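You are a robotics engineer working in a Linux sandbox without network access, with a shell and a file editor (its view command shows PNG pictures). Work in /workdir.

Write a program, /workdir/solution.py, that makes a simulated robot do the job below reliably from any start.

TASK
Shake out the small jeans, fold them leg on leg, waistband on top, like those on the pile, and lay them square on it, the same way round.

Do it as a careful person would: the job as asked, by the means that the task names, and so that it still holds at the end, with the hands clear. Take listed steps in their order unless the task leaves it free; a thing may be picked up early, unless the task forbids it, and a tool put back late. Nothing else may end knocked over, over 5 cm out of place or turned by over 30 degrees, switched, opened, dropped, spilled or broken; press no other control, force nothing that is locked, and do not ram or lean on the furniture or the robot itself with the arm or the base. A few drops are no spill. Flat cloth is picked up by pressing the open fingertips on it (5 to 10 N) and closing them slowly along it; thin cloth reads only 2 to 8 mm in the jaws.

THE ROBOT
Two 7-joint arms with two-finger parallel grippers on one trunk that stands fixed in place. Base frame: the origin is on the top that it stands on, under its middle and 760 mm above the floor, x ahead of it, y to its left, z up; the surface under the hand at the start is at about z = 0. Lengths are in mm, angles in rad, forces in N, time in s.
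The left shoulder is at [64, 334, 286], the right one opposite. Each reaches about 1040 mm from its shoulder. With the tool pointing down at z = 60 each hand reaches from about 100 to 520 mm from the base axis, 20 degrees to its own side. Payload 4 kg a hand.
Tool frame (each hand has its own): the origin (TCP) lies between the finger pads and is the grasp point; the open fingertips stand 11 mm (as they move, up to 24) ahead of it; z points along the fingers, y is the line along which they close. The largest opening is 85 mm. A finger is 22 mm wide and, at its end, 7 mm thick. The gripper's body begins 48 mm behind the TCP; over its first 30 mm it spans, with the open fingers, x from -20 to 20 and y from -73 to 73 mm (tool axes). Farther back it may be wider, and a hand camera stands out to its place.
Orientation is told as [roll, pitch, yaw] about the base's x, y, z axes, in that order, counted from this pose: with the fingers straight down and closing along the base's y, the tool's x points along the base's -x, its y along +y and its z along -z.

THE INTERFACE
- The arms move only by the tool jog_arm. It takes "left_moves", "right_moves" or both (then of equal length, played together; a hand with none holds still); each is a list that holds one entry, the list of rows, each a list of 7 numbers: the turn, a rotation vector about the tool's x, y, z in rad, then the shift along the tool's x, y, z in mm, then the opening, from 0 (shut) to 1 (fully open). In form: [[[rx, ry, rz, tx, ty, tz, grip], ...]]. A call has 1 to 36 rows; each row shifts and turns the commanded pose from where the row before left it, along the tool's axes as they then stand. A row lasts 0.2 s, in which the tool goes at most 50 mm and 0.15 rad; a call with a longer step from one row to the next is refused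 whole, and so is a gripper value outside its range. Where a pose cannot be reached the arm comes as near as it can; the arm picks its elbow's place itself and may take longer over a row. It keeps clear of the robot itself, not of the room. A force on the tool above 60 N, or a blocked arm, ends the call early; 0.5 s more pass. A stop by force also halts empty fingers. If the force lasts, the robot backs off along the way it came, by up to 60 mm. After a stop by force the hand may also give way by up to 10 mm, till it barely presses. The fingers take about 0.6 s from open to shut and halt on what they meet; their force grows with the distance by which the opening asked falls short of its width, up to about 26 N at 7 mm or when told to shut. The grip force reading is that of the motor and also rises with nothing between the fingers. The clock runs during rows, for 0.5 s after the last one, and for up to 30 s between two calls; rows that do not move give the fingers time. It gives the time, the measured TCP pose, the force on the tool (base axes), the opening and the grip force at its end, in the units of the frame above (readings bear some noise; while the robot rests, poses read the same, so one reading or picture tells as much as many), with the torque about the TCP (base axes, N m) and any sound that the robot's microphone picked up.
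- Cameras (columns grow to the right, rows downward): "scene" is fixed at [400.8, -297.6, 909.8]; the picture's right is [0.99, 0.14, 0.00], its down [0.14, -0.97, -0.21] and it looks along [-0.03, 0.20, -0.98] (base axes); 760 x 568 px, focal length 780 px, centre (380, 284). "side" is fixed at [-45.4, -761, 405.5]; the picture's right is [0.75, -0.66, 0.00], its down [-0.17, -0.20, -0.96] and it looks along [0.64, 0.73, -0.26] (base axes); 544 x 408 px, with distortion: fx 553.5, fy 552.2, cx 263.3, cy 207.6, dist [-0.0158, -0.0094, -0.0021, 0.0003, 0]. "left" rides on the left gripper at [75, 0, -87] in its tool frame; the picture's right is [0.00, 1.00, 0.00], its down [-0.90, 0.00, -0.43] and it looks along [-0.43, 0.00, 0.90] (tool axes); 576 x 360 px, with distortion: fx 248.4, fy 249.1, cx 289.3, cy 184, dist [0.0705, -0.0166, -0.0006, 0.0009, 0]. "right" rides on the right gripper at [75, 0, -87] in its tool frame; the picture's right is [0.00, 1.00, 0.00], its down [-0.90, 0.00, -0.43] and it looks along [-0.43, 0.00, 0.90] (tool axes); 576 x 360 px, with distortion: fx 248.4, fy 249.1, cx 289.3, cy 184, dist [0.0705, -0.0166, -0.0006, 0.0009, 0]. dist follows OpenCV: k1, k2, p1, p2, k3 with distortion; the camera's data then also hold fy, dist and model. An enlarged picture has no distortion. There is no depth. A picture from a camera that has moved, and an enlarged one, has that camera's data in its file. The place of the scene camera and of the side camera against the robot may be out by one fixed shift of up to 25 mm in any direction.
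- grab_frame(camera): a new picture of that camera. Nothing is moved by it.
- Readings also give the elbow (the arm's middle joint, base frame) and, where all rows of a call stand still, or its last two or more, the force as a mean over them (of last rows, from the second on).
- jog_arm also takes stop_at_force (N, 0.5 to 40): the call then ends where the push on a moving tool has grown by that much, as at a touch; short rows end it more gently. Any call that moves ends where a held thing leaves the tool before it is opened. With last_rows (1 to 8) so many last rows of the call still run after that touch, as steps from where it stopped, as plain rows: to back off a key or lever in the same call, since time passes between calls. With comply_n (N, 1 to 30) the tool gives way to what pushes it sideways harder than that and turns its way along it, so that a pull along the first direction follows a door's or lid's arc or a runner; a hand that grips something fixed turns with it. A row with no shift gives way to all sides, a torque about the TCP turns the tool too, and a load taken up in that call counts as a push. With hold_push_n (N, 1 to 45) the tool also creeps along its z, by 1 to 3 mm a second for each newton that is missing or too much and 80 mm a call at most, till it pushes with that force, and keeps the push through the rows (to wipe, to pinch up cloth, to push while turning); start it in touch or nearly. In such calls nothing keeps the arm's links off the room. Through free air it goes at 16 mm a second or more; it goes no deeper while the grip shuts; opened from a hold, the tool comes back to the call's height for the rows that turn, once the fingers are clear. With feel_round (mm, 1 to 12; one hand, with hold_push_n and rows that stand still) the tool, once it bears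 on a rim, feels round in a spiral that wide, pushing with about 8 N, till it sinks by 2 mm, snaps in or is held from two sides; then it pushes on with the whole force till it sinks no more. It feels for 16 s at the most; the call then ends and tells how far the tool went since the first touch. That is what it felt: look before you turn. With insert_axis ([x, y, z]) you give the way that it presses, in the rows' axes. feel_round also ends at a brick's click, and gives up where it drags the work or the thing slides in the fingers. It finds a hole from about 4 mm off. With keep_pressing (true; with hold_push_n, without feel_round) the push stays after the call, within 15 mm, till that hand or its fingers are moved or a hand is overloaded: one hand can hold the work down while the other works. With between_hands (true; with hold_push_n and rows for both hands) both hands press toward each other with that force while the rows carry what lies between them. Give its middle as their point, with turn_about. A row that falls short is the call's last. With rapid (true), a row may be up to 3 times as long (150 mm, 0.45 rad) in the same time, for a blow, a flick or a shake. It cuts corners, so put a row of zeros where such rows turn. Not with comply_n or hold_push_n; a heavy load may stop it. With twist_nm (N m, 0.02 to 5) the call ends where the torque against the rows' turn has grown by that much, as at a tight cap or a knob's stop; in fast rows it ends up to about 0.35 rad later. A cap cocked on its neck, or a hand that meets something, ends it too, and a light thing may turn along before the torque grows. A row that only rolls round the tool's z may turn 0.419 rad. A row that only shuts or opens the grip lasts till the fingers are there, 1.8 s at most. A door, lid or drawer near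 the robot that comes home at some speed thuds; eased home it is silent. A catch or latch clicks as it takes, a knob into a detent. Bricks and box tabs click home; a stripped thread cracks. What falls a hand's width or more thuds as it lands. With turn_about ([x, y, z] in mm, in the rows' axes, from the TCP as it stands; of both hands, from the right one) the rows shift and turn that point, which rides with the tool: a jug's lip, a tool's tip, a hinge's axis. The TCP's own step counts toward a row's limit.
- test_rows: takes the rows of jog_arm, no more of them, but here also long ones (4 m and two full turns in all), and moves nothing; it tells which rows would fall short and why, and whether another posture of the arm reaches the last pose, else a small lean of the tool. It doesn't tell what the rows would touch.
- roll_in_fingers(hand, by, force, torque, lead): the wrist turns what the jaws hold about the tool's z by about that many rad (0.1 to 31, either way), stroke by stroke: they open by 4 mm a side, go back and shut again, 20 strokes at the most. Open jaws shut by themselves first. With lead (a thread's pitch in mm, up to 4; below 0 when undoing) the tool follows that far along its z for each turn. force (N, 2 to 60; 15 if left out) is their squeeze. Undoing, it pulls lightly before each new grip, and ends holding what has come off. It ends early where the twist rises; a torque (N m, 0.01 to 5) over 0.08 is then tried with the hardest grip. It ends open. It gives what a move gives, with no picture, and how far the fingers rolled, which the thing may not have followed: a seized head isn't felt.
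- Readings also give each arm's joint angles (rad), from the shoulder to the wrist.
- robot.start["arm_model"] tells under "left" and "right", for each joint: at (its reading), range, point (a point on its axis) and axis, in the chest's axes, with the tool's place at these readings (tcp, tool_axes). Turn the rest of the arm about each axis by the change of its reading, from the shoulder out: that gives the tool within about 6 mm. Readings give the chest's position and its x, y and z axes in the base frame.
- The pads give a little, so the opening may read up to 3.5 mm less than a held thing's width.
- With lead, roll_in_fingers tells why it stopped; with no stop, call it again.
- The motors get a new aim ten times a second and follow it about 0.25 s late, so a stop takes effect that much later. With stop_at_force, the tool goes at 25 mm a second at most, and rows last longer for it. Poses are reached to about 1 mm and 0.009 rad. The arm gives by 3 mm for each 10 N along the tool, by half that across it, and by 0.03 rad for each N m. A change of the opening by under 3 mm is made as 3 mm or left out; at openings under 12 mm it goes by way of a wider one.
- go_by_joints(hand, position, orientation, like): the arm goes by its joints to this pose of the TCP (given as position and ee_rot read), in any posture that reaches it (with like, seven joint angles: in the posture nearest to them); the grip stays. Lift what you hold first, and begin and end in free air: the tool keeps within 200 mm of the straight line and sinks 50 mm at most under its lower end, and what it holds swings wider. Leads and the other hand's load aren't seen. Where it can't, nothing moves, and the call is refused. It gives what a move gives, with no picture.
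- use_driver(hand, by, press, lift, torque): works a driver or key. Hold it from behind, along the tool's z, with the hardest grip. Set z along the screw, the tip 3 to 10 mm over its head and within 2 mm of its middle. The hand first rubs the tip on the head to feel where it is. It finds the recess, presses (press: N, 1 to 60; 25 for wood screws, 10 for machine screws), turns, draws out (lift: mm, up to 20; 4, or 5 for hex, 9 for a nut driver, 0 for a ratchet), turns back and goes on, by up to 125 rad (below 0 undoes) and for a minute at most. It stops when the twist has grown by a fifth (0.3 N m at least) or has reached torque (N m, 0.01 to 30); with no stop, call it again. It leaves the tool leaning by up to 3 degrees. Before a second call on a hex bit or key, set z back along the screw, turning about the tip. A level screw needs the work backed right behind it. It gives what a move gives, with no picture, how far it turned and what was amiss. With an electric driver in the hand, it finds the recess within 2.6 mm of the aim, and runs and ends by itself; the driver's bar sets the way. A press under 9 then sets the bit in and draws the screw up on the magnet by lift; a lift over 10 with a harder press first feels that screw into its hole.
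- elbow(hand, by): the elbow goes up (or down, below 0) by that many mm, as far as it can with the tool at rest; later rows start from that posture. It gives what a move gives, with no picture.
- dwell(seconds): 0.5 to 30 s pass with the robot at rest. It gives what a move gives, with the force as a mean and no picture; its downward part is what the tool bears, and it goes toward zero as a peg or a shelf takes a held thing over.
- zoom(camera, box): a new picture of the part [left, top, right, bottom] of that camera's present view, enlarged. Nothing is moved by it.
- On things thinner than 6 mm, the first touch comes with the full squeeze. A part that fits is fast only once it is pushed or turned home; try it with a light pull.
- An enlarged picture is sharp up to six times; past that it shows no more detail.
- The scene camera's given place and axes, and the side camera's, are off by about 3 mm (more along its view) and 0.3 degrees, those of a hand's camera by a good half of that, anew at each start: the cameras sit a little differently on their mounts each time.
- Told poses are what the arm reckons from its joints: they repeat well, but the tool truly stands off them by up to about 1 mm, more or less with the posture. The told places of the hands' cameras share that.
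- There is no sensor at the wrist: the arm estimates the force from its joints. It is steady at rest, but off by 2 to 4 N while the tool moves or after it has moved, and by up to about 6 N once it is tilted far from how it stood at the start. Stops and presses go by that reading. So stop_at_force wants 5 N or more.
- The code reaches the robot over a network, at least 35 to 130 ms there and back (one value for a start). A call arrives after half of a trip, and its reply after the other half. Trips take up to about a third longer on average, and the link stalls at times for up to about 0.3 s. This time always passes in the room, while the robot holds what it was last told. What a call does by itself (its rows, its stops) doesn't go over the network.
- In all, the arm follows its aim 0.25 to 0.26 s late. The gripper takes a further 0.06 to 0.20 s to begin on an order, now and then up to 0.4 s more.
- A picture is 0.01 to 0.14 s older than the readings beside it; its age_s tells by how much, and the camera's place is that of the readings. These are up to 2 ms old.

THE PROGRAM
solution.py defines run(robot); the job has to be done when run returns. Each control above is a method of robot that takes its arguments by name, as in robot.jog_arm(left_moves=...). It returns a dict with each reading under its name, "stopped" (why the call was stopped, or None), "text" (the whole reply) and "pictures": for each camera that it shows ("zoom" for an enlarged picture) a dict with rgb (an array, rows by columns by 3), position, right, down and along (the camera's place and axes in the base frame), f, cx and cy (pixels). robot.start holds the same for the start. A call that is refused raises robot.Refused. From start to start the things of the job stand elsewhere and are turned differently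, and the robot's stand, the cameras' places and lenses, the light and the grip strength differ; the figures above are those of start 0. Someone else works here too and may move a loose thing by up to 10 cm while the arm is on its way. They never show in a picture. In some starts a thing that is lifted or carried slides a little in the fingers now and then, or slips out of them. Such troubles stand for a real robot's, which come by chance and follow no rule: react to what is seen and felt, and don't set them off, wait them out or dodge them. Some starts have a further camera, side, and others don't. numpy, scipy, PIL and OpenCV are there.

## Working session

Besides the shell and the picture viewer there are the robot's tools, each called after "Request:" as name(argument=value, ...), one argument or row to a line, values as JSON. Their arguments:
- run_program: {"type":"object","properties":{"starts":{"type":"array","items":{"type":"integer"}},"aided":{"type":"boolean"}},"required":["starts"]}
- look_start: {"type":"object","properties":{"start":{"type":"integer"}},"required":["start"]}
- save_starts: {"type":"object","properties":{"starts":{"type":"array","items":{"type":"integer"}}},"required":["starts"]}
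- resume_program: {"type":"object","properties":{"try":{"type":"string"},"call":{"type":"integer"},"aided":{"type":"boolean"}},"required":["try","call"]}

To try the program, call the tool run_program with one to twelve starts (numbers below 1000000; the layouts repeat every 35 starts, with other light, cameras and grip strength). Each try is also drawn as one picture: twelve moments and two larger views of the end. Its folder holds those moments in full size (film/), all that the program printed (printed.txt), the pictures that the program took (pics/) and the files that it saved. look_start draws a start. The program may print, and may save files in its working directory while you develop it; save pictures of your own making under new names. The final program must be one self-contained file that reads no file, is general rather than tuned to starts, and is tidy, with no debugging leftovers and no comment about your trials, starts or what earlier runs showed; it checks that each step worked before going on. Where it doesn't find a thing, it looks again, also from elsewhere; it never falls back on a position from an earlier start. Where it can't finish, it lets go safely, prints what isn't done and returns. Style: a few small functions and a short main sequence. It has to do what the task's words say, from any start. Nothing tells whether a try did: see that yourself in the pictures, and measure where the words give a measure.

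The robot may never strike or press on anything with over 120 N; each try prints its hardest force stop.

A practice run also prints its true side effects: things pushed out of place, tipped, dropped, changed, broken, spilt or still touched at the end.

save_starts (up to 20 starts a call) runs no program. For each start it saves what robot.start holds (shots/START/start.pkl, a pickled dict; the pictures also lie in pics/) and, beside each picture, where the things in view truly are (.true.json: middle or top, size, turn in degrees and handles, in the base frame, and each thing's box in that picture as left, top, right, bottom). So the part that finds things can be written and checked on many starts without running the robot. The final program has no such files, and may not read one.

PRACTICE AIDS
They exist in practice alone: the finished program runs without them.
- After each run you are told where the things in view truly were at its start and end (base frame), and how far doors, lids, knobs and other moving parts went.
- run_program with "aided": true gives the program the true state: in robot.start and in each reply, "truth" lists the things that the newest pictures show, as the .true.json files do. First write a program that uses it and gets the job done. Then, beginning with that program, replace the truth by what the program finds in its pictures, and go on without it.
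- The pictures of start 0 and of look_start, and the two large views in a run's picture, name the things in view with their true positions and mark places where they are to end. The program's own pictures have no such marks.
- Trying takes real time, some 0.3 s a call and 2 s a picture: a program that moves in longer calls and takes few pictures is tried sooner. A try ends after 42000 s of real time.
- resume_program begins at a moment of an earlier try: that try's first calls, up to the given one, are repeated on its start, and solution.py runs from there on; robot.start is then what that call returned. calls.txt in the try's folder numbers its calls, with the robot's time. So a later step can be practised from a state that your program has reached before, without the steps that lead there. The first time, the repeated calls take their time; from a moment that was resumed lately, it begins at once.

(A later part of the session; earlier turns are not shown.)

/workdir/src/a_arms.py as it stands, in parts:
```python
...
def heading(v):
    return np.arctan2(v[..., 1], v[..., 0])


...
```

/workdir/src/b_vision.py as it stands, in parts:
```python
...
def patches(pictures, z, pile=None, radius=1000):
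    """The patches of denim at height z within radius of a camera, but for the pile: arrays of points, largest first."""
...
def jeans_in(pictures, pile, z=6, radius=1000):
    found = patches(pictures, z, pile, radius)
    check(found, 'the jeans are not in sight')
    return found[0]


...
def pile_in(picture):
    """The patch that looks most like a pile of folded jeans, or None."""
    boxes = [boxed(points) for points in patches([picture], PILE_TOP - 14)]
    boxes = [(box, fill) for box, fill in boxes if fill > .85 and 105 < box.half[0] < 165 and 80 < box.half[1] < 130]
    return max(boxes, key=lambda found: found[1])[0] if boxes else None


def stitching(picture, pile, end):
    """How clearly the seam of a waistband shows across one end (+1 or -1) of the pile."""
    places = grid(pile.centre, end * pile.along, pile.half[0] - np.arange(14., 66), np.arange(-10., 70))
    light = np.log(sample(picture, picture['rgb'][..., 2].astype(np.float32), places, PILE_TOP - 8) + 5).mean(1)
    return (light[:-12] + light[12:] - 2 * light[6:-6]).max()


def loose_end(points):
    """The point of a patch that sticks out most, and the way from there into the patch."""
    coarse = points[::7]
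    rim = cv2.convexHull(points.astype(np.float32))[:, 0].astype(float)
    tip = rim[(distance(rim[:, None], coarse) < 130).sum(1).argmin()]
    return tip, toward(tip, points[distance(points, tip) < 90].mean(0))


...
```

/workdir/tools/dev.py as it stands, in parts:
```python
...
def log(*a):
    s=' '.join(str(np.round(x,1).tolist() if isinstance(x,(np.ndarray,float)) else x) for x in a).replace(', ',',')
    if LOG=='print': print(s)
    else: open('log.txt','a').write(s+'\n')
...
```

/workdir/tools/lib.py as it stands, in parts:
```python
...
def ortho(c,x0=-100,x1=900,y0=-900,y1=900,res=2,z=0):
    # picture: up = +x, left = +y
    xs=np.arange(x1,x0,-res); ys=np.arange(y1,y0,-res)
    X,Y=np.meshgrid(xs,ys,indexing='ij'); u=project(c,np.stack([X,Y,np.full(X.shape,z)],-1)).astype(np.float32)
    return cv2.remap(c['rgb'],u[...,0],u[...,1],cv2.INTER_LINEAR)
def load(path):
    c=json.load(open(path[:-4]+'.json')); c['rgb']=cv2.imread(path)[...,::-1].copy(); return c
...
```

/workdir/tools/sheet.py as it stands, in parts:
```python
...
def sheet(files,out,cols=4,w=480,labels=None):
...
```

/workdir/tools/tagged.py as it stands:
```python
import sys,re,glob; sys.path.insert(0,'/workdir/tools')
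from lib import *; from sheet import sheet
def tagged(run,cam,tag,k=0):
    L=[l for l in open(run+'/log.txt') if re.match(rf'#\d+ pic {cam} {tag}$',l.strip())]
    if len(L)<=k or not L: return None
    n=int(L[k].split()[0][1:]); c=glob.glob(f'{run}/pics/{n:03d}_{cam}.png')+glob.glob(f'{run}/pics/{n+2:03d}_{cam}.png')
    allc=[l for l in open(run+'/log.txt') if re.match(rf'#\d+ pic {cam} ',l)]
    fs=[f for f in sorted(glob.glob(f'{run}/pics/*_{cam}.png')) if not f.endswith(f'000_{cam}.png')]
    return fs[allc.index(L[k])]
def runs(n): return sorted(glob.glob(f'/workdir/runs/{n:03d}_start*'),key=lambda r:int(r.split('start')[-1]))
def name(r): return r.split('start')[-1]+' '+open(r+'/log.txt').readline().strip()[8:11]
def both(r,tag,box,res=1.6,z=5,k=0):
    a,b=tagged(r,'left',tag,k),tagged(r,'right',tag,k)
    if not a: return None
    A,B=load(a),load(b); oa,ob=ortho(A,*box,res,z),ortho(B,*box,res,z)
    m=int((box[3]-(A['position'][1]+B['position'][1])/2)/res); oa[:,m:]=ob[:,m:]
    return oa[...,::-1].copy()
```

```bash
cd /workdir; cat src/b_vision.py; cat /tmp/a.py
```

```text
# ---------------------------------------------------------------- vision

CELL, CORNER, SHAPE = 2., np.array([-100., -1100.]), (600, 1000)  # the map of the table
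PLACES = np.moveaxis(np.indices(SHAPE), 0, -1) * CELL + CORNER
FINGERS = np.array([(0, 300), (140, 262), (170, 212), (207, 212), (203, 342), (373, 342), (369, 212),
                    (407, 212), (436, 262), (576, 300), (576, 360), (0, 360)])  # in a hand camera's picture
PILE_TOP = 54.

# along points from the end with the waistband to the other; half holds half the length and half the width.
Pile = namedtuple('Pile', 'centre along half')


def lens(picture):
    matrix = [[picture['f'], 0, picture['cx']], [0, picture.get('fy', picture['f']), picture['cy']], [0, 0, 1]]
    return np.array(matrix, float), np.array(picture.get('dist', np.zeros(5)), float)


def on_level(picture, pixels, z):
    """Where the rays through pixels meet the height z."""
    flat = cv2.undistortPoints(np.reshape(pixels, (-1, 1, 2)).astype(float), *lens(picture))[:, 0]
    rays = flat @ np.array([picture['right'], picture['down']]) + picture['along']
    eye = np.array(picture['position'])
    return eye[:2] + rays[:, :2] * (eye[2] - z) / np.maximum(-rays[:, 2:], .05)


def sample(picture, image, places, z):
    """The values of an image at a grid of places at height z."""
    axes = np.array([picture['right'], picture['down'], picture['along']])
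    local = (raised(places.reshape(-1, 2), z) - picture['position']) @ axes.T
    pixels = cv2.projectPoints(local, np.zeros(3), np.zeros(3), *lens(picture))[0]
    return cv2.remap(image, pixels.reshape(places.shape).astype(np.float32), None, cv2.INTER_LINEAR)


def grid(centre, way, along, across):
    return centre + along[:, None, None] * way + across[:, None] * left_of(way)


def blueness(picture):
    rgb = cv2.GaussianBlur(picture['rgb'].astype(np.float32), (0, 0), .8)
    return (rgb[..., 2] - rgb[..., 0]) / (rgb.sum(-1) + 15)


def denim(picture):
    """Mask of the denim in a hand camera's picture."""
    blue = cv2.fillPoly(blueness(picture), [FINGERS], -1)
    smooth = cv2.blur(blue, (3, 3))
    core = (smooth > max(np.percentile(smooth, 99) - .085, .015)).astype(np.uint8)
    core = cv2.morphologyEx(core, cv2.MORPH_OPEN, np.ones((5, 5), np.uint8))
    core = cv2.morphologyEx(core, cv2.MORPH_CLOSE, np.ones((5, 5), np.uint8))
    return core | (cv2.dilate(core, np.ones((5, 5), np.uint8)) & (blue > -.08))


def paint(chart, outline, value):
    cv2.fillPoly(chart, [np.round((outline - CORNER)[:, ::-1] / CELL).astype(np.int32)], value)


def patches(pictures, z, pile=None, radius=1000):
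    """The patches of denim at height z within radius of a camera, but for the pile: arrays of points, largest first."""
    whole = np.zeros(SHAPE, np.uint8)
    for picture in pictures:
        chart, eye = np.zeros_like(whole), np.array(picture['position'])
        mask = cv2.resize(denim(picture), None, fx=2, fy=2, interpolation=cv2.INTER_NEAREST)
        for outline in cv2.findContours(mask, cv2.RETR_EXTERNAL, cv2.CHAIN_APPROX_NONE)[0]:
            paint(chart, on_level(picture, outline / 2 - .25, z), 1)
        if pile:
            foot = grid(pile.centre, pile.along, *np.outer(pile.half + 17, (-1, 1))).reshape(-1, 2)
            top = eye[:2] + (foot - eye[:2]) * (eye[2] - z) / (eye[2] - PILE_TOP)
            paint(chart, cv2.convexHull(np.r_[foot, top].astype(np.float32))[:, 0], 0)
        whole |= chart & (distance(PLACES, eye[:2]) < radius)
    count, labels, stats, _ = cv2.connectedComponentsWithStats(whole, connectivity=4)
    return sorted((PLACES[labels == n] for n in range(1, count) if stats[n, 4] * CELL ** 2 > 3000), key=len, reverse=True)


def jeans_in(pictures, pile, z=6, radius=1000):
    found = patches(pictures, z, pile, radius)
    check(found, 'the jeans are not in sight')
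    return found[0]


def boxed(points):
    """The least rectangle round a patch, as a Pile, and how much of it the patch fills."""
    centre, size, angle = cv2.minAreaRect(points.astype(np.float32))
    along = unit(np.radians(angle + 90 * (size[1] > size[0])))
    box = Pile(np.array(centre), along * np.sign(along[0] + 1e-9), np.sort(size)[::-1] / 2)
    return box, len(points) * CELL ** 2 / (np.prod(size) + 1)


def pile_in(picture):
    """The patch that looks most like a pile of folded jeans, or None."""
    boxes = [boxed(points) for points in patches([picture], PILE_TOP - 14)]
    boxes = [(box, fill) for box, fill in boxes if fill > .85 and 105 < box.half[0] < 165 and 80 < box.half[1] < 130]
    return max(boxes, key=lambda found: found[1])[0] if boxes else None


def stitching(picture, pile, end):
    """How clearly the seam of a waistband shows across one end (+1 or -1) of the pile."""
    places = grid(pile.centre, end * pile.along, pile.half[0] - np.arange(14., 66), np.arange(-10., 70))
    light = np.log(sample(picture, picture['rgb'][..., 2].astype(np.float32), places, PILE_TOP - 8) + 5).mean(1)
    return (light[:-12] + light[12:] - 2 * light[6:-6]).max()


def loose_end(points):
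    """The point of a patch that sticks out most, and the way from there into the patch."""
    coarse = points[::7]
    rim = cv2.convexHull(points.astype(np.float32))[:, 0].astype(float)
    tip = rim[(distance(rim[:, None], coarse) < 130).sum(1).argmin()]
    return tip, toward(tip, points[distance(points, tip) < 90].mean(0))


def leg_end(points, way):
    """Middle of the end of a band of cloth that runs along way, and its direction there."""
    for _ in range(3):
        depth = (points @ way).max() - points @ way
        check(depth.max() > 60, 'no leg lies in sight')
        near = points[(depth > 35) & (depth < 75)].mean(0)
        behind = points[(depth > 125) & (depth < 165) & (distance(points, near) < 170)]
        if len(behind):
            way = toward(behind.mean(0), near)
    along, across = (points - near) @ way, (points - near) @ left_of(way)
    check((np.abs(across) < 15).any(), 'no leg lies in sight')
    end = along[np.abs(across) < 15].max()
    band = across[(np.abs(along - end + 30) < 8) & (np.abs(across) < 130)]
    return near + end * way + (band.max() + band.min()) / 2 * left_of(way), way


def waist_edge(points, way):
    """The waistband that ends a patch toward way: its outward normal, its near and its far corner."""
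    def length(normal):
        along = points @ normal
        return (along > along.max() - 22).sum() * (1 + normal @ way)

    points = points[points @ way > (points @ way).max() - 160]
    normal = max(unit(heading(way) + np.radians(np.arange(-50, 51, 2))), key=length)
    across = left_of(normal) * np.sign(left_of(normal)[0])
    near, far = [points[np.argmax(points @ (1.3 * normal + side * across))] for side in (-1, 1)]
    return normal, near, far


def spans(points, origin, way, stations):
    """The offsets of a patch's right and left edge from a line, at stations along it."""
    along, across = (points - origin) @ way, (points - origin) @ left_of(way)
    bands = [across[np.abs(along - station) < 5] for station in stations]
    check(all(map(len, bands)), 'the jeans do not lie stretched out')
    return np.array([(band.min(), band.max()) for band in bands])


import sys; sys.path.insert(0,'/workdir/tools')
from tagged import *
import json
exec(open('/workdir/src/a_arms.py').read()+open('/workdir/src/b_vision.py').read())
def truth(s):
    th=[t for c in('scene','left','right','side') for t in (json.load(open(f))['things'] if (f:=f'/workdir/shots/{s}/pics/000_{c}.true.json') and __import__('os').path.exists(f) else [])]
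    return [t for t in th if 'folded' in t['name'] and t['centre'][2]>25][0]
for r in runs(8)+runs(9):
    s=int(r.split('start')[1]); t=truth(s); A=load(tagged(r,'left','heap')); p=pile_in(A)
    if p is None: print(s,'none',[(np.round(b.half),round(f,2)) for b,f in map(boxed,patches([A],40))]); continue
    B=load(tagged(r,'right','heap')); P=jeans_in([B],p,20); tip,way=loose_end(P)
    T=eval([l for l in open(r+'/log.txt') if l.startswith('    T')][0][6:])
    print(s,np.round(p.centre-t['centre'][:2],1),round(np.degrees(heading(p.along))-t['yaw']+90,1),np.round(p.half*2),[(round(f,2)) for b,f in map(boxed,patches([A],40))],'st',np.round([stitching(A,p,e) for e in(-1,1)],3),'tip',tip-T['own_corners'][0][:2],np.round(way,1),np.round(A['position'][:2]-p.centre))
```

```bash
cd /workdir; cat tools/steps.py; cat solution.py; cat tools/dev.py; cat tools/mock.py; cat tools/tagged.py
```

```text
from dev import *
NIL=(0,0); V=lambda *x:np.array(x,float)
Grip=namedtuple('Grip','width inset push onesided anchor')
def tip_reach(gap):
    return 11+57*(np.sqrt(1-(gap/114-.1045)**2)-.7675)
def look_pose(hand,xy,z=400):
    way=outward(hand,xy); far=norm(xy-SHOULDER[hand][:2])[0]-110; more=max(275-far,0)
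    return Pose(raised(SHOULDER[hand][:2]+(far+.6*more)*unit(way),z),way,(.44-more/700)*unit(way),FULL)
def look(a,tag,z=400,**spots):
    a.move(480,True,'look',**{h:[look_pose(h,xy,z)] for h,xy in spots.items()})
    for h in spots:
        if abs(a.now[h+'_joint angles'][2])>.9:
            try: a.swing(h,look_pose(h,spots[h],z))
            except a.robot.Refused as e: log('refused',e)
    return a.pic(*spots,tag=tag)
def touch(a,spots,g,z):
    P={}
    for h,(xy,yaw,lean,_) in pinch_poses({h:(s[0]+g.inset*s[1],s[1]) for h,s in spots.items()}).items():
        t=norm(lean)[0]
        d=tool_axes(yaw,lean)[1]
        P[h]=Pose(raised(xy,z+2+11*np.sin(t))-tip_reach(g.width)*d,yaw,lean,g.width)
    a.move(480,True,'over',**{h:[p._replace(at=p.at+100*UP)] for h,p in P.items()})
    a.move(240,True,'down',**{h:[p] for h,p in P.items()})
    a.play({h:[a.pose(h)]*4 for h in P},'press',hold_push_n=g.push)
def pinch(a,spots,g,z=4):
    """spots: hand -> (edge point, inward normal, lean wish, sides)"""
    touch(a,spots,g,z)
    n=int(np.ceil(g.width/7)); paths={}
    for h in spots:
        p=a.pose(h); way=raised(spots[h][1]); paths[h]=[]
        for k,gap in enumerate(np.linspace(g.width,0,n+1)[1:].tolist()+[0]*2):
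            s=(g.width-max(gap,6))/2*g.onesided
            paths[h].append(p._replace(at=p.at+way*(s+.2*(k%2))+UP*(tip_reach(gap)-tip_reach(g.width)),gap=gap))
    a.play(paths,'close',hold_push_n=g.push)
def release(a,ways,gap=45):
    a.play({h:[a.pose(h)._replace(gap=gap)] for h in ways},'open')
    a.move(240,False,'off',**{h:[Pose(a.pose(h).at+raised(w,100))] for h,w in ways.items()})
def shake(a,hands,stroke,n=2):
    a.play({h:[a.pose(h)._replace(at=a.pose(h).at+k*np.array(stroke)) for k in [1,1,0,0]*n] for h in hands},'shake',rapid=True)
def trail(a,h,x,y):
    s=SIDE[h]; p=a.pose(h); top=np.array([x,y,1060.]); o='left' if h=='right' else 'right'
    a.move(400,False,'lift',**{h:[Pose(p.at+200*UP*(p.at[2]<300)),Pose(top,outward(h,top),1.9*unit(outward(h,top)))],o:[Pose(),look_pose(o,(420,-s*330))]})
    a.play({h:[a.pose(h)]*3},'wait')
    a.move(200,False,'tail',**{h:[Pose(top+[0,s*110,-55]),Pose(top+[0,s*360,-270],0.,(1.1,0))],o:[Pose(),look_pose(o,(x+50,y-s*20))]})
def lay(a,xc,half,y0,y1,top,tag,yaw={'left':0.,'right':0.},shakes=0):
    X={h:xc+SIDE[h]*half for h in HANDS}
    yaw={h:yaw[h]+np.round(a.pose(h).yaw/np.pi)*np.pi for h in HANDS}
    a.move(350,False,'lift2',**{h:[Pose(a.pose(h).at+(150*UP if a.pose(h).at[2]<200 else 0)),Pose((X[h],max(y0-200,60),top+15),yaw[h],NIL)] for h in HANDS})
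    if shakes: shake(a,HANDS,(0,-90,0),shakes)
    a.move(240,False,'start',**{h:[Pose((X[h],y0,top),None,NIL)] for h in HANDS})
    a.play({h:[a.pose(h)]*5 for h in HANDS},'wait')
    a.pic('side',tag=tag+' hang')
    a.move(220,False,'lay',**{h:[Pose((X[h],y0-120,top-90),None,NIL),Pose((X[h],y1+50,max(70,top-(y0-y1)+50))),Pose((X[h],y1,38))] for h in HANDS})
    release(a,{h:np.array([0,-20.]) for h in HANDS})
def slide(a,edge,by,g,pinched):
    n=V(0,1)
    if pinched:
        pinch(a,{'right':(edge,n,0,(-1,))},g)
        a.move(160,False,'drag',right=[Pose(a.pose('right').at+V(0,-20,12)),Pose(a.pose('right').at+V(0,by,10))])
        release(a,{'right':V(0,-20)})
    else:
        touch(a,{'right':(edge+[0,30],V(1,0),0,(1,-1))},Grip(85,0,7,0,0),4)
        p=a.pose('right'); k=int(abs(by)/20)+1
        a.play({'right':[p._replace(at=p.at+V(0,by*(i+1)/k,0)) for i in range(k)]},'slide',hold_push_n=7)
        a.move(240,False,'off',right=[Pose(a.pose('right').at+100*UP)])
def fold(a,ends,g,tip):
    """ends: hand -> (from edge point, to edge point)"""
    N={h:(t-f)/norm(t-f) for h,(f,t) in ends.items()}
    pinch(a,{h:(ends[h][0],N[h],0,(1,-1)) for h in ends},g)
    K={}
    for h,(f,t) in ends.items():
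        s=a.pose(h).at[:2]; e=t-g.anchor*N[h]; r=norm(e-s)[0]/2; z=24+.8*r
        K[h]=[Pose(raised(s+.7*r*N[h],z-10)),Pose(raised(e-.7*r*N[h],z),None,-tip*N[h]),Pose(raised(e,44))]
    a.move(160,False,'fold',**K); a.pic('left','right','scene',tag='folded held')
    release(a,{h:(15+60*tip)*N[h] for h in ends})
def deposit(a,waist,hem,u,C,e1,g,length,iron):
    """u: from hem to waist; the right hand takes the waist"""
    e2=left_of(e1); W=lambda x,y,z:raised(C+x*e1+y*e2,z)
    pinch(a,{'right':(waist,-u,0,(-1,)),'left':(hem,u,0,(1,))},g,z=8)
    turn=wrap(heading(e1)-heading(u)); yaw={h:a.pose(h).yaw+turn for h in HANDS}
    mid=(waist+hem)/2; A=g.anchor; sw=400-A; sh=length-400-A; c=60
    cat=lambda s:(c*np.arcsinh(s/c),np.hypot(s,c)-c)
    (xw,zw),(xh,zh)=cat(sw),cat(sh)
    a.move(240,False,'raise',right=[Pose(raised(mid+230*u,200)),Pose(raised(mid+xw*u,zw+140))],left=[Pose(raised(mid-230*u,170)),Pose(raised(mid-xh*u,zh+140))])
    if not all(map(a.holds,HANDS)): raise Trouble('missed')
    half=(mid+C)/2; v=unit(heading(u)+turn/2)
    a.move(240,False,'carry',right=[Pose(raised(half+xw*v,zw+140),yaw['right']-turn/2,NIL),Pose(W(xw,-1,zw+115),yaw['right'],NIL)],left=[Pose(raised(half-xh*v,zh+140),yaw['left']-turn/2,NIL),Pose(W(-xh,20,zh+115),yaw['left'],NIL)])
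    a.play({h:[a.pose(h)]*5 for h in HANDS},'wait'); a.pic('left','right','scene','side',tag='over pile')
    a.move(120,False,'lower',right=[Pose(W(xw,-1,zw+78)),Pose(W(175,-1,78+sw-132-15))],left=[Pose(W(-xh,20,zh+78)),Pose(W(-125,20,78+sh-132-8))])
    a.pic('side',tag='lowered')
    a.move(140,False,'hem in',left=[Pose(W(-132+length-540-A,34,105))])
    a.pic('scene','side',tag='hem in')
    release(a,{'left':10*e1})
    a.move(400,False,'away',left=[look_pose('left',C+230*e2+130*e1,480)])
    a.pic('left','side',tag='hem released')
    a.move(140,False,'waist over',right=[Pose(W(110,-8,78+sw-132-20)),Pose(W(-132+A,-27,118))])
    a.pic('left','scene','side',tag='waist held')
    if iron:
        p=a.pose('right'); a.move(100,False,'put',right=[Pose(p.at-10*UP)])
        a.play({'right':[a.pose('right')]*3},'press',hold_push_n=4); p=a.pose('right')
        a.play({'right':[p._replace(at=p.at-raised(e1)*(k/2)+UP*(tip_reach(k)-tip_reach(0)),gap=k) for k in(20,35,50,65)]},'iron')
        a.move(240,False,'off',right=[Pose(a.pose('right').at+100*UP)])
    else: release(a,{'right':-10*e1})
import sys; sys.path.insert(0,'/workdir/tools')
from steps import *
import traceback
FIRM=Grip(50,35,7,0,45)
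def cloth(pics,C,z=6):
    ch=None
    for p in pics: ch=paint(p,denim(p),z,ch)
    i,j=((C-CORNER)/CELL).astype(int); ch[max(i-85,0):i+85,j-62:j+90]=0
    return patches(ch)[0]
def zoom(a,cam,pic,P,r=90):
    from lib import project
    u=project(pic,raised(P,5)[None])[0]; k=r*pic['f']/np.linalg.norm(raised(P)-pic['position'])
    b=[int(max(u[0]-k*1.3,0)),int(max(u[1]-k,0)),int(min(u[0]+k*1.3,575)),int(min(u[1]+k,359))]
    if b[2]-b[0]>20 and b[3]-b[1]>20: a.robot.zoom(camera=cam,box=b); a.n+=1
def take_tail(a,h,C,g):
    s=SIDE[h]
    for k in range(3):
        pic=a.pic(h,tag='tail'); e,way,w=leg_end(cloth(pic,C),V(0,s)); log('tail',e,way,w)
        back=a.pose(h)
        pinch(a,{h:(e,-way,0,(s,))},g)
        try: a.move(240,False,'test',**{h:[Pose(a.pose(h).at+50*UP)]})
        except Trouble: pass
        if a.holds(h): return
        a.move(400,True,'back',**{h:[back]})
    raise Trouble('no tail')
def job(a):
    v=variant('e9')%12; log('variant',v)
    t=a.T['jeans']; C=V(*a.T['pile1']['centre'][:2]); px,py=C
    a.swing('left',look_pose('left',C+[120,-30])); a.swing('right',look_pose('right',t['centre'][:2]))
    a.pic('left','right',tag='heap')
    c=V(*t['centre'][:2]); p=V(*t['own_corners'][0][:2]); u=(c-p)/norm(c-p)
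    pinch(a,{'right':(p+[12,0],u,0,(-1,))},Grip(60,15,7,0,0),z=8)
    trail(a,'right',400,min(60,py-190))
    take_tail(a,'left',C,FIRM)
    xc=min(px+115,400)
    lay(a,min(px+85,370),135,py-105,max(py-770,-480),735,'hems',{'left':-1.9*(v%2),'right':0.})
    for k in range(1):
        pics=look(a,'open',left=(xc+40,py-270),right=(xc+40,py-620))
        n,r,l=square_end(cloth(pics,C),V(0,1)); t=left_of(n); w=norm(l-r)[0]; log('waist',n,r,l,w)
        zoom(a,'left',pics[0],(l+r)/2,140)
        ins=38; r=r+ins*t; l=l-ins*t
        while r[0]>px+315: r=r+5*t
        pinch(a,{'left':(r,-n,0,(1,)),'right':(l,-n,0,(1,))},FIRM)
        half=norm(a.pose('left').at-a.pose('right').at)[0]/2+3
        y1=max(py-830,-515); y0=max(y1+715,min(py-20,380) if v//2%2 else 0*py-999)
        lay(a,xc,half,y0,y1,745 if y0>py-110 else 705,'waist',shakes=3)
    pics=look(a,'flat',left=(xc+40,y1+560),right=(xc+40,y1+150))
    if y1>py-810:
        n,r,l=square_end(cloth(pics,C),V(0,-1)); e=(r+l)/2
        slide(a,e,py-860-e[1],FIRM,v%2)
        pics=look(a,'slid',left=(xc+40,py-270),right=(xc+40,py-680))
    P=cloth(pics,C); n,r,l=square_end(P,V(0,-1)); m=(r+l)/2; t=left_of(n)
    far,near=[square_end(P[s*(P-m)@t>0],-n) for s in(1,-1)]
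    log('flat',n,r,l,norm(r-l),'far',*far,'near',*near)
    zoom(a,'right',pics[1],m,140); zoom(a,'left',pics[0],far[1]); zoom(a,'left',pics[0],near[2])
    g=[Grip(44,5,7,1,3),Grip(44,12,7,1,12),Grip(36,22,7,1,20)][v%3]; log(g)
    fold(a,{'left':(near[2]+25*n,far[1]+25*n),'right':(r-25*n,l-25*n)},g,.8*(v//6))
    pics=look(a,'strip',left=(xc+100,py-270),right=(xc+100,py-680)); P=cloth(pics,C)
    waist,_,ww=leg_end(P,n); hem,_,hw=leg_end(P,-n); L=(waist-hem)@n; log('strip',waist,ww,hem,hw,L)
    zoom(a,'right',pics[1],waist,120); zoom(a,'left',pics[0],hem,120)
    deposit(a,waist,hem,n,C,V(1,0),[Grip(50,35,8,0,45),Grip(64,42,8,0,55)][v//3%2],L,v//2%2)
    a.move(480,True,'look',right=[look_pose('right',(350,-200))])
    pic=look(a,'end',330,left=C+[40,0]); a.pic('right','scene','side',tag='end'); zoom(a,'left',pic[0],C,190)
def run(robot):
    a=Dev(robot)
    try: job(a)
    except Exception: log(traceback.format_exc()[-600:]); a.pic('left','right','scene','side',tag='failed')
"""development helpers"""
import sys,os,time; sys.path.insert(0,'/workdir/tools')
from core import *
import core
LOG=None
def log(*a):
    s=' '.join(str(np.round(x,1).tolist() if isinstance(x,(np.ndarray,float)) else x) for x in a).replace(', ',',')
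    if LOG=='print': print(s)
    else: open('log.txt','a').write(s+'\n')
def variant(name):
    for i in range(1000):
        try: os.mkdir(f'/workdir/var/{name}_{i}'); return i
        except FileExistsError: pass
class Dev(Arms):
    def __init__(s,robot):
        super().__init__(robot); s.n=0; s.t0=time.time(); s.T={}; s.keep(robot.start); s.strain=0
    def keep(s,r):
        for t in r.get('truth') or []:
            if 'blue' in t['name']: s.T['jeans']=t
            elif 'folded' in t['name']: s.T['pile%d'%(t['centre'][2]>25)]=t
    def note(s,tag):
        r=s.now; s.n+=1
        log(f"#{s.n} [{r['time_s']:.1f}/{time.time()-s.t0:.0f}] {tag} s{s.strain:.0f}",*[f"{h[0]}:{np.round(r[h+'_position']).astype(int).tolist()} w{r[h+'_grip_width']} F{np.round(r[h+'_wrist_force']).astype(int).tolist()} L{np.round(np.degrees(s.pose(h).lean)).astype(int).tolist()} q{np.round(r[h+'_joint angles'],1).tolist()}" for h in HANDS],(r['stopped'] or '')[:90],*[f'!!{k}:{v}' for k,v in r.items() if 'reach' in k or 'sound' in k or 'hear' in k])
    def pic(s,*cams,tag=''):
        out=[]
        for c in cams:
            if c not in s.robot.start['pictures']: continue
            r=s.robot.grab_frame(camera=c); s.n+=1; out.append(r['pictures'][c]); s.keep(r); log(f'#{s.n} pic {c} {tag}')
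        t=s.T.get('jeans')
        if t: log('    T',str({k:v for k,v in t.items() if k not in('name','corners','box')}).replace('.0,',',').replace('.0]',']'))
        return out
import sys,copy,numpy as np,json
sys.path.insert(0,'/workdir/tools')
from lib import *; from kin import Arm
class Mock:
    class Refused(Exception): pass
    def __init__(s,n):
        s.start=start(n); s.r=dict(s.start); s.arm={h:Arm(s.start,h) for h in('left','right')}
        s.q={h:np.array(s.start[h+'_joint angles']) for h in s.arm}; s.t=0; s.trace=[]; s.bad=[]; s.gapmin=1e9
        th={}
        for c in s.start['pictures']:
            for t in json.load(open(f'/workdir/shots/{n}/pics/000_{c}.true.json'))['things']: th[tuple(t['centre'])]=t
        s.start['truth']=list(th.values())
    def jog_arm(s,left_moves=None,right_moves=None,rapid=False,**kw):
        r=dict(s.r); k=3 if rapid else 1
        for h,m in(('left',left_moves),('right',right_moves)):
            if not m: continue
            assert len(m[0])<=36
            p=np.array(r[h+'_position']); R=Rot.from_euler('xyz',r[h+'_ee_rot']).as_matrix()@R0; n=len(m[0])
            for i,row in enumerate(m[0]):
                assert np.linalg.norm(row[3:6])<=50*k+1e-6 and np.linalg.norm(row[:3])<=.15*k+1e-6 and 0<=row[6]<=1,row
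                p=p+R@row[3:6]; R=R@Rot.from_rotvec(row[:3]).as_matrix()
                q=s.q[h].copy(); q[2]*=.8
                s.q[h],e=s.arm[h].ik(p,R,q)
                if e>.01: s.bad.append((round(s.t,1),h,i,round(float(e*300)),np.round(s.q[h],1).tolist()))
            r[h+'_position']=p.round(1).tolist(); r[h+'_ee_rot']=Rot.from_matrix(R@R0).as_euler('xyz').tolist()
            r[h+'_elbow']=s.arm[h].fk(s.q[h])[2][3].tolist(); r[h+'_joint angles']=s.q[h].tolist(); r[h+'_grip_width']=round(max(4,row[6]*85),1)
        s.t+=.2*n+.55; r['time_s']=s.t; s.r=r; return r
    def go_by_joints(s,hand,position,orientation,like):
        r=dict(s.r); s.q[hand],e=s.arm[hand].ik(np.array(position),Rot.from_euler('xyz',orientation).as_matrix()@R0,like); assert e<.01
        r[hand+'_elbow']=s.arm[hand].fk(s.q[hand])[2][3].tolist(); r[hand+'_position']=position; r[hand+'_ee_rot']=orientation; r[hand+'_joint angles']=s.q[hand].tolist(); s.t+=3; r['time_s']=s.t; s.r=r; return r
    def grab_frame(s,camera):
        return {'pictures':{camera:s.start['pictures'][camera]},'truth':[]}
    def dwell(s,seconds): s.t+=seconds; return s.r
    def elbow(s,hand,by): return s.r
import sys,re,glob; sys.path.insert(0,'/workdir/tools')
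from lib import *; from sheet import sheet
def tagged(run,cam,tag,k=0):
    L=[l for l in open(run+'/log.txt') if re.match(rf'#\d+ pic {cam} {tag}$',l.strip())]
    if len(L)<=k or not L: return None
    n=int(L[k].split()[0][1:]); c=glob.glob(f'{run}/pics/{n:03d}_{cam}.png')+glob.glob(f'{run}/pics/{n+2:03d}_{cam}.png')
    allc=[l for l in open(run+'/log.txt') if re.match(rf'#\d+ pic {cam} ',l)]
    fs=[f for f in sorted(glob.glob(f'{run}/pics/*_{cam}.png')) if not f.endswith(f'000_{cam}.png')]
    return fs[allc.index(L[k])]
def runs(n): return sorted(glob.glob(f'/workdir/runs/{n:03d}_start*'),key=lambda r:int(r.split('start')[-1]))
def name(r): return r.split('start')[-1]+' '+open(r+'/log.txt').readline().strip()[8:11]
def both(r,tag,box,res=1.6,z=5,k=0):
    a,b=tagged(r,'left',tag,k),tagged(r,'right',tag,k)
    if not a: return None
    A,B=load(a),load(b); oa,ob=ortho(A,*box,res,z),ortho(B,*box,res,z)
    m=int((box[3]-(A['position'][1]+B['position'][1])/2)/res); oa[:,m:]=ob[:,m:]
    return oa[...,::-1].copy()
```

```bash
cd /workdir; cat > /tmp/a.py <<'EOF'
import sys,glob; sys.path.insert(0,'/workdir/tools')
from tagged import *
import json
exec(open('/workdir/src/a_arms.py').read()+open('/workdir/src/b_vision.py').read())
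def truth(s):
    th=[t for f in glob.glob(f'/workdir/shots/{s}/pics/000_*.true.json') for t in json.load(open(f))['things']]
    return [t for t in th if 'folded' in t['name'] and t['centre'][2]>25][0]
for r in runs(8)+runs(9):
    s=int(r.split('start')[1]); t=truth(s); A=load(tagged(r,'left','heap')); p=pile_in(A)
    if p is None: print(s,'none',[(np.round(b.half),round(f,2)) for b,f in map(boxed,patches([A],40))]); continue
    B=load(tagged(r,'right','heap')); P=jeans_in([B],p,20); tip,way=loose_end(P)
    T=eval([l for l in open(r+'/log.txt') if l.startswith('    T')][0][6:])
    print(s,np.round(p.centre-t['centre'][:2],1),round(np.degrees(heading(p.along))-t['yaw']+90,1),np.round(p.half*2),[(round(f,2)) for b,f in map(boxed,patches([A],40))],'st',np.round([stitching(A,p,e) for e in(-1,1)],3),'tip',tip-T['own_corners'][0][:2],np.round(way,1),np.round(A['position'][:2]-p.centre))
EOF
python3 /tmp/a.py; cat tools/lib.py tools/sheet.py; cat tools/dry1.py
```

```text
3 [-1.  4.] -1.0 [264. 196.] [np.float64(0.95), np.float64(0.74)] st [0.198 0.023] tip [ 50. -16.] [-0.1  1. ] [ 44. -46.]
10 [2. 2.] -1.0 [262. 196.] [np.float64(0.95), np.float64(0.74)] st [0.198 0.023] tip [ 49. -11.] [-0.2  1. ] [ 39. -44.]
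13 [-1.  1.] -1.0 [260. 194.] [np.float64(0.96), np.float64(0.73)] st [0.163 0.018] tip [ 46. -20.] [0.1 1. ] [ 42. -43.]
15 [-1.7  0.7] -0.3 [264. 194.] [np.float64(0.93), np.float64(0.73)] st [0.202 0.024] tip [ 43. -23.] [0.1 1. ] [ 43. -44.]
16 [3. 1.] -1.0 [264. 198.] [np.float64(0.95), np.float64(0.75)] st [0.149 0.019] tip [ 49. -15.] [-0.1  1. ] [ 39. -44.]
19 [-1.  4.] -1.0 [264. 196.] [np.float64(0.95), np.float64(0.72)] st [0.153 0.019] tip [ 53. -18.] [-0.1  1. ] [ 43. -47.]
24 [0. 1.] -1.0 [262. 198.] [np.float64(0.93), np.float64(0.73)] st [0.217 0.017] tip [ 48. -13.] [-0.1  1. ] [ 42. -44.]
27 [-1.  1.] -1.0 [260. 198.] [np.float64(0.94), np.float64(0.74)] st [0.199 0.028] tip [ 46. -16.] [-0.1  1. ] [ 43. -44.]
28 [-1.  0.] -1.0 [264. 196.] [np.float64(0.95), np.float64(0.74)] st [0.164 0.02 ] tip [ 48. -17.] [-0.1  1. ] [ 42. -43.]
31 [-1.5  2.7] -0.3 [263. 194.] [np.float64(0.95), np.float64(0.73)] st [0.231 0.022] tip [ 46. -19.] [-0.1  1. ] [ 43. -46.]
33 [1.3 1.6] -0.3 [262. 196.] [np.float64(0.95), np.float64(0.74)] st [0.238 0.04 ] tip [ 50. -10.] [-0.2  1. ] [ 41. -45.]
34 [1. 3.] -1.0 [264. 198.] [np.float64(0.95), np.float64(0.73)] st [0.219 0.028] tip [ 46. -21.] [0. 1.] [ 40. -42.]
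0 [-1.  3.] -1.0 [260. 198.] [np.float64(0.95), np.float64(0.85)] st [0.212 0.022] tip [ 51. -12.] [-0.2  1. ] [49.  3.]
2 [-1.  3.] -1.0 [264. 198.] [np.float64(0.93), np.float64(0.73)] st [0.17 0.02] tip [ 44. -18.] [-0.  1.] [ 43. -50.]
3 [0.1 4.5] -0.3 [267. 198.] [np.float64(0.94), np.float64(0.75)] st [0.195 0.024] tip [ 48. -16.] [-0.1  1. ] [ 77. -42.]
5 [3. 1.] -1.0 [260. 194.] [np.float64(0.96), np.float64(0.76)] st [0.184 0.02 ] tip [ 34. -18.] [0.2 1. ] [ 37. -32.]
7 [4. 1.] -1.0 [262. 198.] [np.float64(0.95), np.float64(0.82)] st [0.178 0.024] tip [ 53. -11.] [-0.2  1. ] [42. -2.]
8 [ 0. -1.] -1.0 [262. 198.] [np.float64(0.93), np.float64(0.75)] st [0.152 0.014] tip [ 47. -11.] [-0.2  1. ] [ 44. -50.]
10 [4. 2.] -1.0 [262. 196.] [np.float64(0.95), np.float64(0.75)] st [0.187 0.016] tip [ 49. -11.] [-0.2  1. ] [ 71. -39.]
13 [-1.  1.] -1.0 [260. 194.] [np.float64(0.96), np.float64(0.73)] st [0.163 0.018] tip [ 46. -20.] [0.1 1. ] [ 42. -43.]
20 [-1.  3.] -1.0 [260. 194.] [np.float64(0.96), np.float64(0.75)] st [0.211 0.041] tip [ 42. -15.] [-0.1  1. ] [ 43. -35.]
21 [2. 2.] -1.0 [262. 196.] [np.float64(0.74), np.float64(0.95)] st [0.17  0.019] tip [47. -8.] [-0.3  1. ] [ 74. -25.]
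23 [-1.  6.] -1.0 [268. 200.] [np.float64(0.9), np.float64(0.72)] st [0.195 0.028] tip [ 49. -15.] [-0.1  1. ] [80. -8.]
25 [1.2 0.5] -0.3 [265. 198.] [np.float64(0.94), np.float64(0.79)] st [0.219 0.023] tip [ 47. -14.] [-0.2  1. ] [ 43. -11.]
import numpy as np, cv2, json, pickle
from scipy.spatial.transform import Rotation as Rot
R0=np.diag([-1.,1,-1])
def project(c,P):
    P=np.asarray(P,float); d=P-np.asarray(c['position'])
    x,y,z=d@np.asarray(c['right']),d@np.asarray(c['down']),d@np.asarray(c['along'])
    ok=z>1; z=np.where(ok,z,1); x,y=x/z,y/z
    if c.get('dist') is not None:
        k1,k2,p1,p2,k3=c['dist']; r=x*x+y*y; ok&=r<2.6
        s=1+k1*r+k2*r*r+k3*r**3
        x,y=x*s+2*p1*x*y+p2*(r+2*x*x),y*s+p1*(r+2*y*y)+2*p2*x*y
    u=np.stack([c['f']*x+c['cx'],c.get('fy',c['f'])*y+c['cy']],-1)
    u[~ok]=-1e4
    return u
def ray(c,uv):
    uv=np.asarray(uv,float).reshape(-1,1,2)
    K=np.array([[c['f'],0,c['cx']],[0,c.get('fy',c['f']),c['cy']],[0,0,1]])
    n=cv2.undistortPoints(uv,K,np.asarray(c.get('dist',np.zeros(5)),float))[:,0]
    return n[:,:1]*np.asarray(c['right'])+n[:,1:]*np.asarray(c['down'])+np.asarray(c['along'])
def onplane(c,uv,z=0):
    d=ray(c,uv); p=np.asarray(c['position']); return p+d*((z-p[2])/d[:,2:])
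def ortho(c,x0=-100,x1=900,y0=-900,y1=900,res=2,z=0):
    # picture: up = +x, left = +y
    xs=np.arange(x1,x0,-res); ys=np.arange(y1,y0,-res)
    X,Y=np.meshgrid(xs,ys,indexing='ij'); u=project(c,np.stack([X,Y,np.full(X.shape,z)],-1)).astype(np.float32)
    return cv2.remap(c['rgb'],u[...,0],u[...,1],cv2.INTER_LINEAR)
def load(path):
    c=json.load(open(path[:-4]+'.json')); c['rgb']=cv2.imread(path)[...,::-1].copy(); return c
def start(s): return pickle.load(open(f'/workdir/shots/{s}/start.pkl','rb'))
import cv2,numpy as np,sys,os
def sheet(files,out,cols=4,w=480,labels=None):
    ims=[]
    for i,f in enumerate(files):
        im=cv2.imread(f) if isinstance(f,str) else f
        if im is None: im=np.zeros((300,400,3),np.uint8)
        h=int(im.shape[0]*w/im.shape[1]); im=cv2.resize(im,(w,h),interpolation=cv2.INTER_AREA)
        lab=labels[i] if labels else (f if isinstance(f,str) else '')
        cv2.putText(im,str(lab)[-40:],(4,16),0,0.5,(0,255,255),1,cv2.LINE_AA)
        ims.append(im)
    H=max(i.shape[0] for i in ims)
    ims=[cv2.copyMakeBorder(i,0,H-i.shape[0],0,0,0) for i in ims]
    while len(ims)%cols: ims.append(np.zeros_like(ims[0]))
    cv2.imwrite(out,np.vstack([np.hstack(ims[i:i+cols]) for i in range(0,len(ims),cols)]))
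if __name__=='__main__':
    sheet(sys.argv[4:],sys.argv[1],int(sys.argv[2]),int(sys.argv[3]))
import sys; sys.path.insert(0,'/workdir/tools')
import dev; dev.LOG='print'
from steps import *; from mock import Mock
import time
m=Mock(int(sys.argv[1])); a=Dev(m); a.pic=lambda *k,**kw:None
def note(tag):
    if a.strain>10 or 'elbow' in tag or len(sys.argv)>2: Dev.note(a,tag)
    a.strain=0
a.note=note
C=np.array(a.T['pile1']['centre'][:2]); px,py=C; t=a.T['jeans']; g=Grip(50,35,7,0,45)
t0=time.time(); print('====',sys.argv[1],C)
a.swing('left',look_pose('left',C+[120,-30])); a.swing('right',look_pose('right',t['centre'][:2]))
pinch(a,{'right':(V(*t['own_corners'][0][:2]),V(0,1),0,(-1,))},g)
y=min(60,py-190); trail(a,'right',400,y)
pinch(a,{'left':(V(500,y-20),V(0,-1),0,(1,))},g)
xc=min(px+115,400)
lay(a,min(px+85,370),135,py-105,max(py-770,-480),735,'hems',{'left':-1.9,'right':0.})
look(a,'open',left=(xc+40,py-270),right=(xc+40,py-620))
n=unit(1.85); pinch(a,{'left':(V(xc+150,py-220),-n,0,(1,)),'right':(V(xc-20,py-170),-n,0,(1,))},g)
y1=max(py-830,-515); y0=max(y1+715,min(py-20,380))
lay(a,xc,92,y0,y1,745,'waist',shakes=3)
look(a,'flat',left=(xc+40,y1+560),right=(xc+40,y1+150))
if y1>py-810:
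    slide(a,V(xc,y1-35),py-860-y1+35,g,0); look(a,'slid',left=(xc+40,py-270),right=(xc+40,py-680))
fold(a,{'left':(V(xc-199,py-190),V(xc+199,py-190)),'right':(V(xc-130,py-840),V(xc+130,py-840))},Grip(44,12,7,1,12),.5)
look(a,'strip',left=(xc+100,py-270),right=(xc+100,py-680))
deposit(a,V(xc+70,py-865),V(xc+134,py-165),V(0,-1),C,V(1,0),g,695,1)
a.move(480,True,'look',right=[look_pose('right',(350,-200))]); look(a,'end',330,left=C+[40,0])
print(m.bad[:6],m.t,time.time()-t0)
```

```bash
cd /workdir; cat > /tmp/a2.py <<'EOF'
import sys,glob; sys.path.insert(0,'/workdir/tools')
from tagged import *
import json
exec(open('/workdir/src/a_arms.py').read()+open('/workdir/src/b_vision.py').read())
ims=[];lab=[]
for r in runs(9)[:6]:
    A=load(tagged(r,'left','heap')); p=pile_in(A)
    B=load(tagged(r,'right','heap')); P=jeans_in([B],p,20); tip,way=loose_end(P)
    T=eval([l for l in open(r+'/log.txt') if l.startswith('    T')][0][6:])
    c=P.mean(0); box=(c[0]-220,c[0]+220,c[1]-300,c[1]+260); res=.9
    o=ortho(B,*box,res,20)[...,::-1].copy(); o=np.clip(o*1.6,0,255).astype(np.uint8)
    px=lambda q:(int((box[3]-q[1])/res),int((box[1]-q[0])/res))
    cv2.circle(o,px(tip),4,(0,0,255),-1); cv2.line(o,px(tip),px(tip+50*way),(0,0,255),1)
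    for k,q in enumerate(T['own_corners']): cv2.putText(o,str(k),px(q),0,.5,(0,255,0),1); cv2.circle(o,px(q),2,(0,255,0),-1)
    ims.append(o); lab.append(name(r))
print(T)
sheet(ims,'viz/a.png',3,620,lab)
EOF
python3 /tmp/a2.py
```

```text
{'centre': [522, 4, 27], 'top_z': 107, 'own_corners': [[545, -151, 20], [591, -46, 24], [590, 82, 10], [527, -18, 6]], 'lies_open': 0.26, 'neck': [515, 45, 2]}
```

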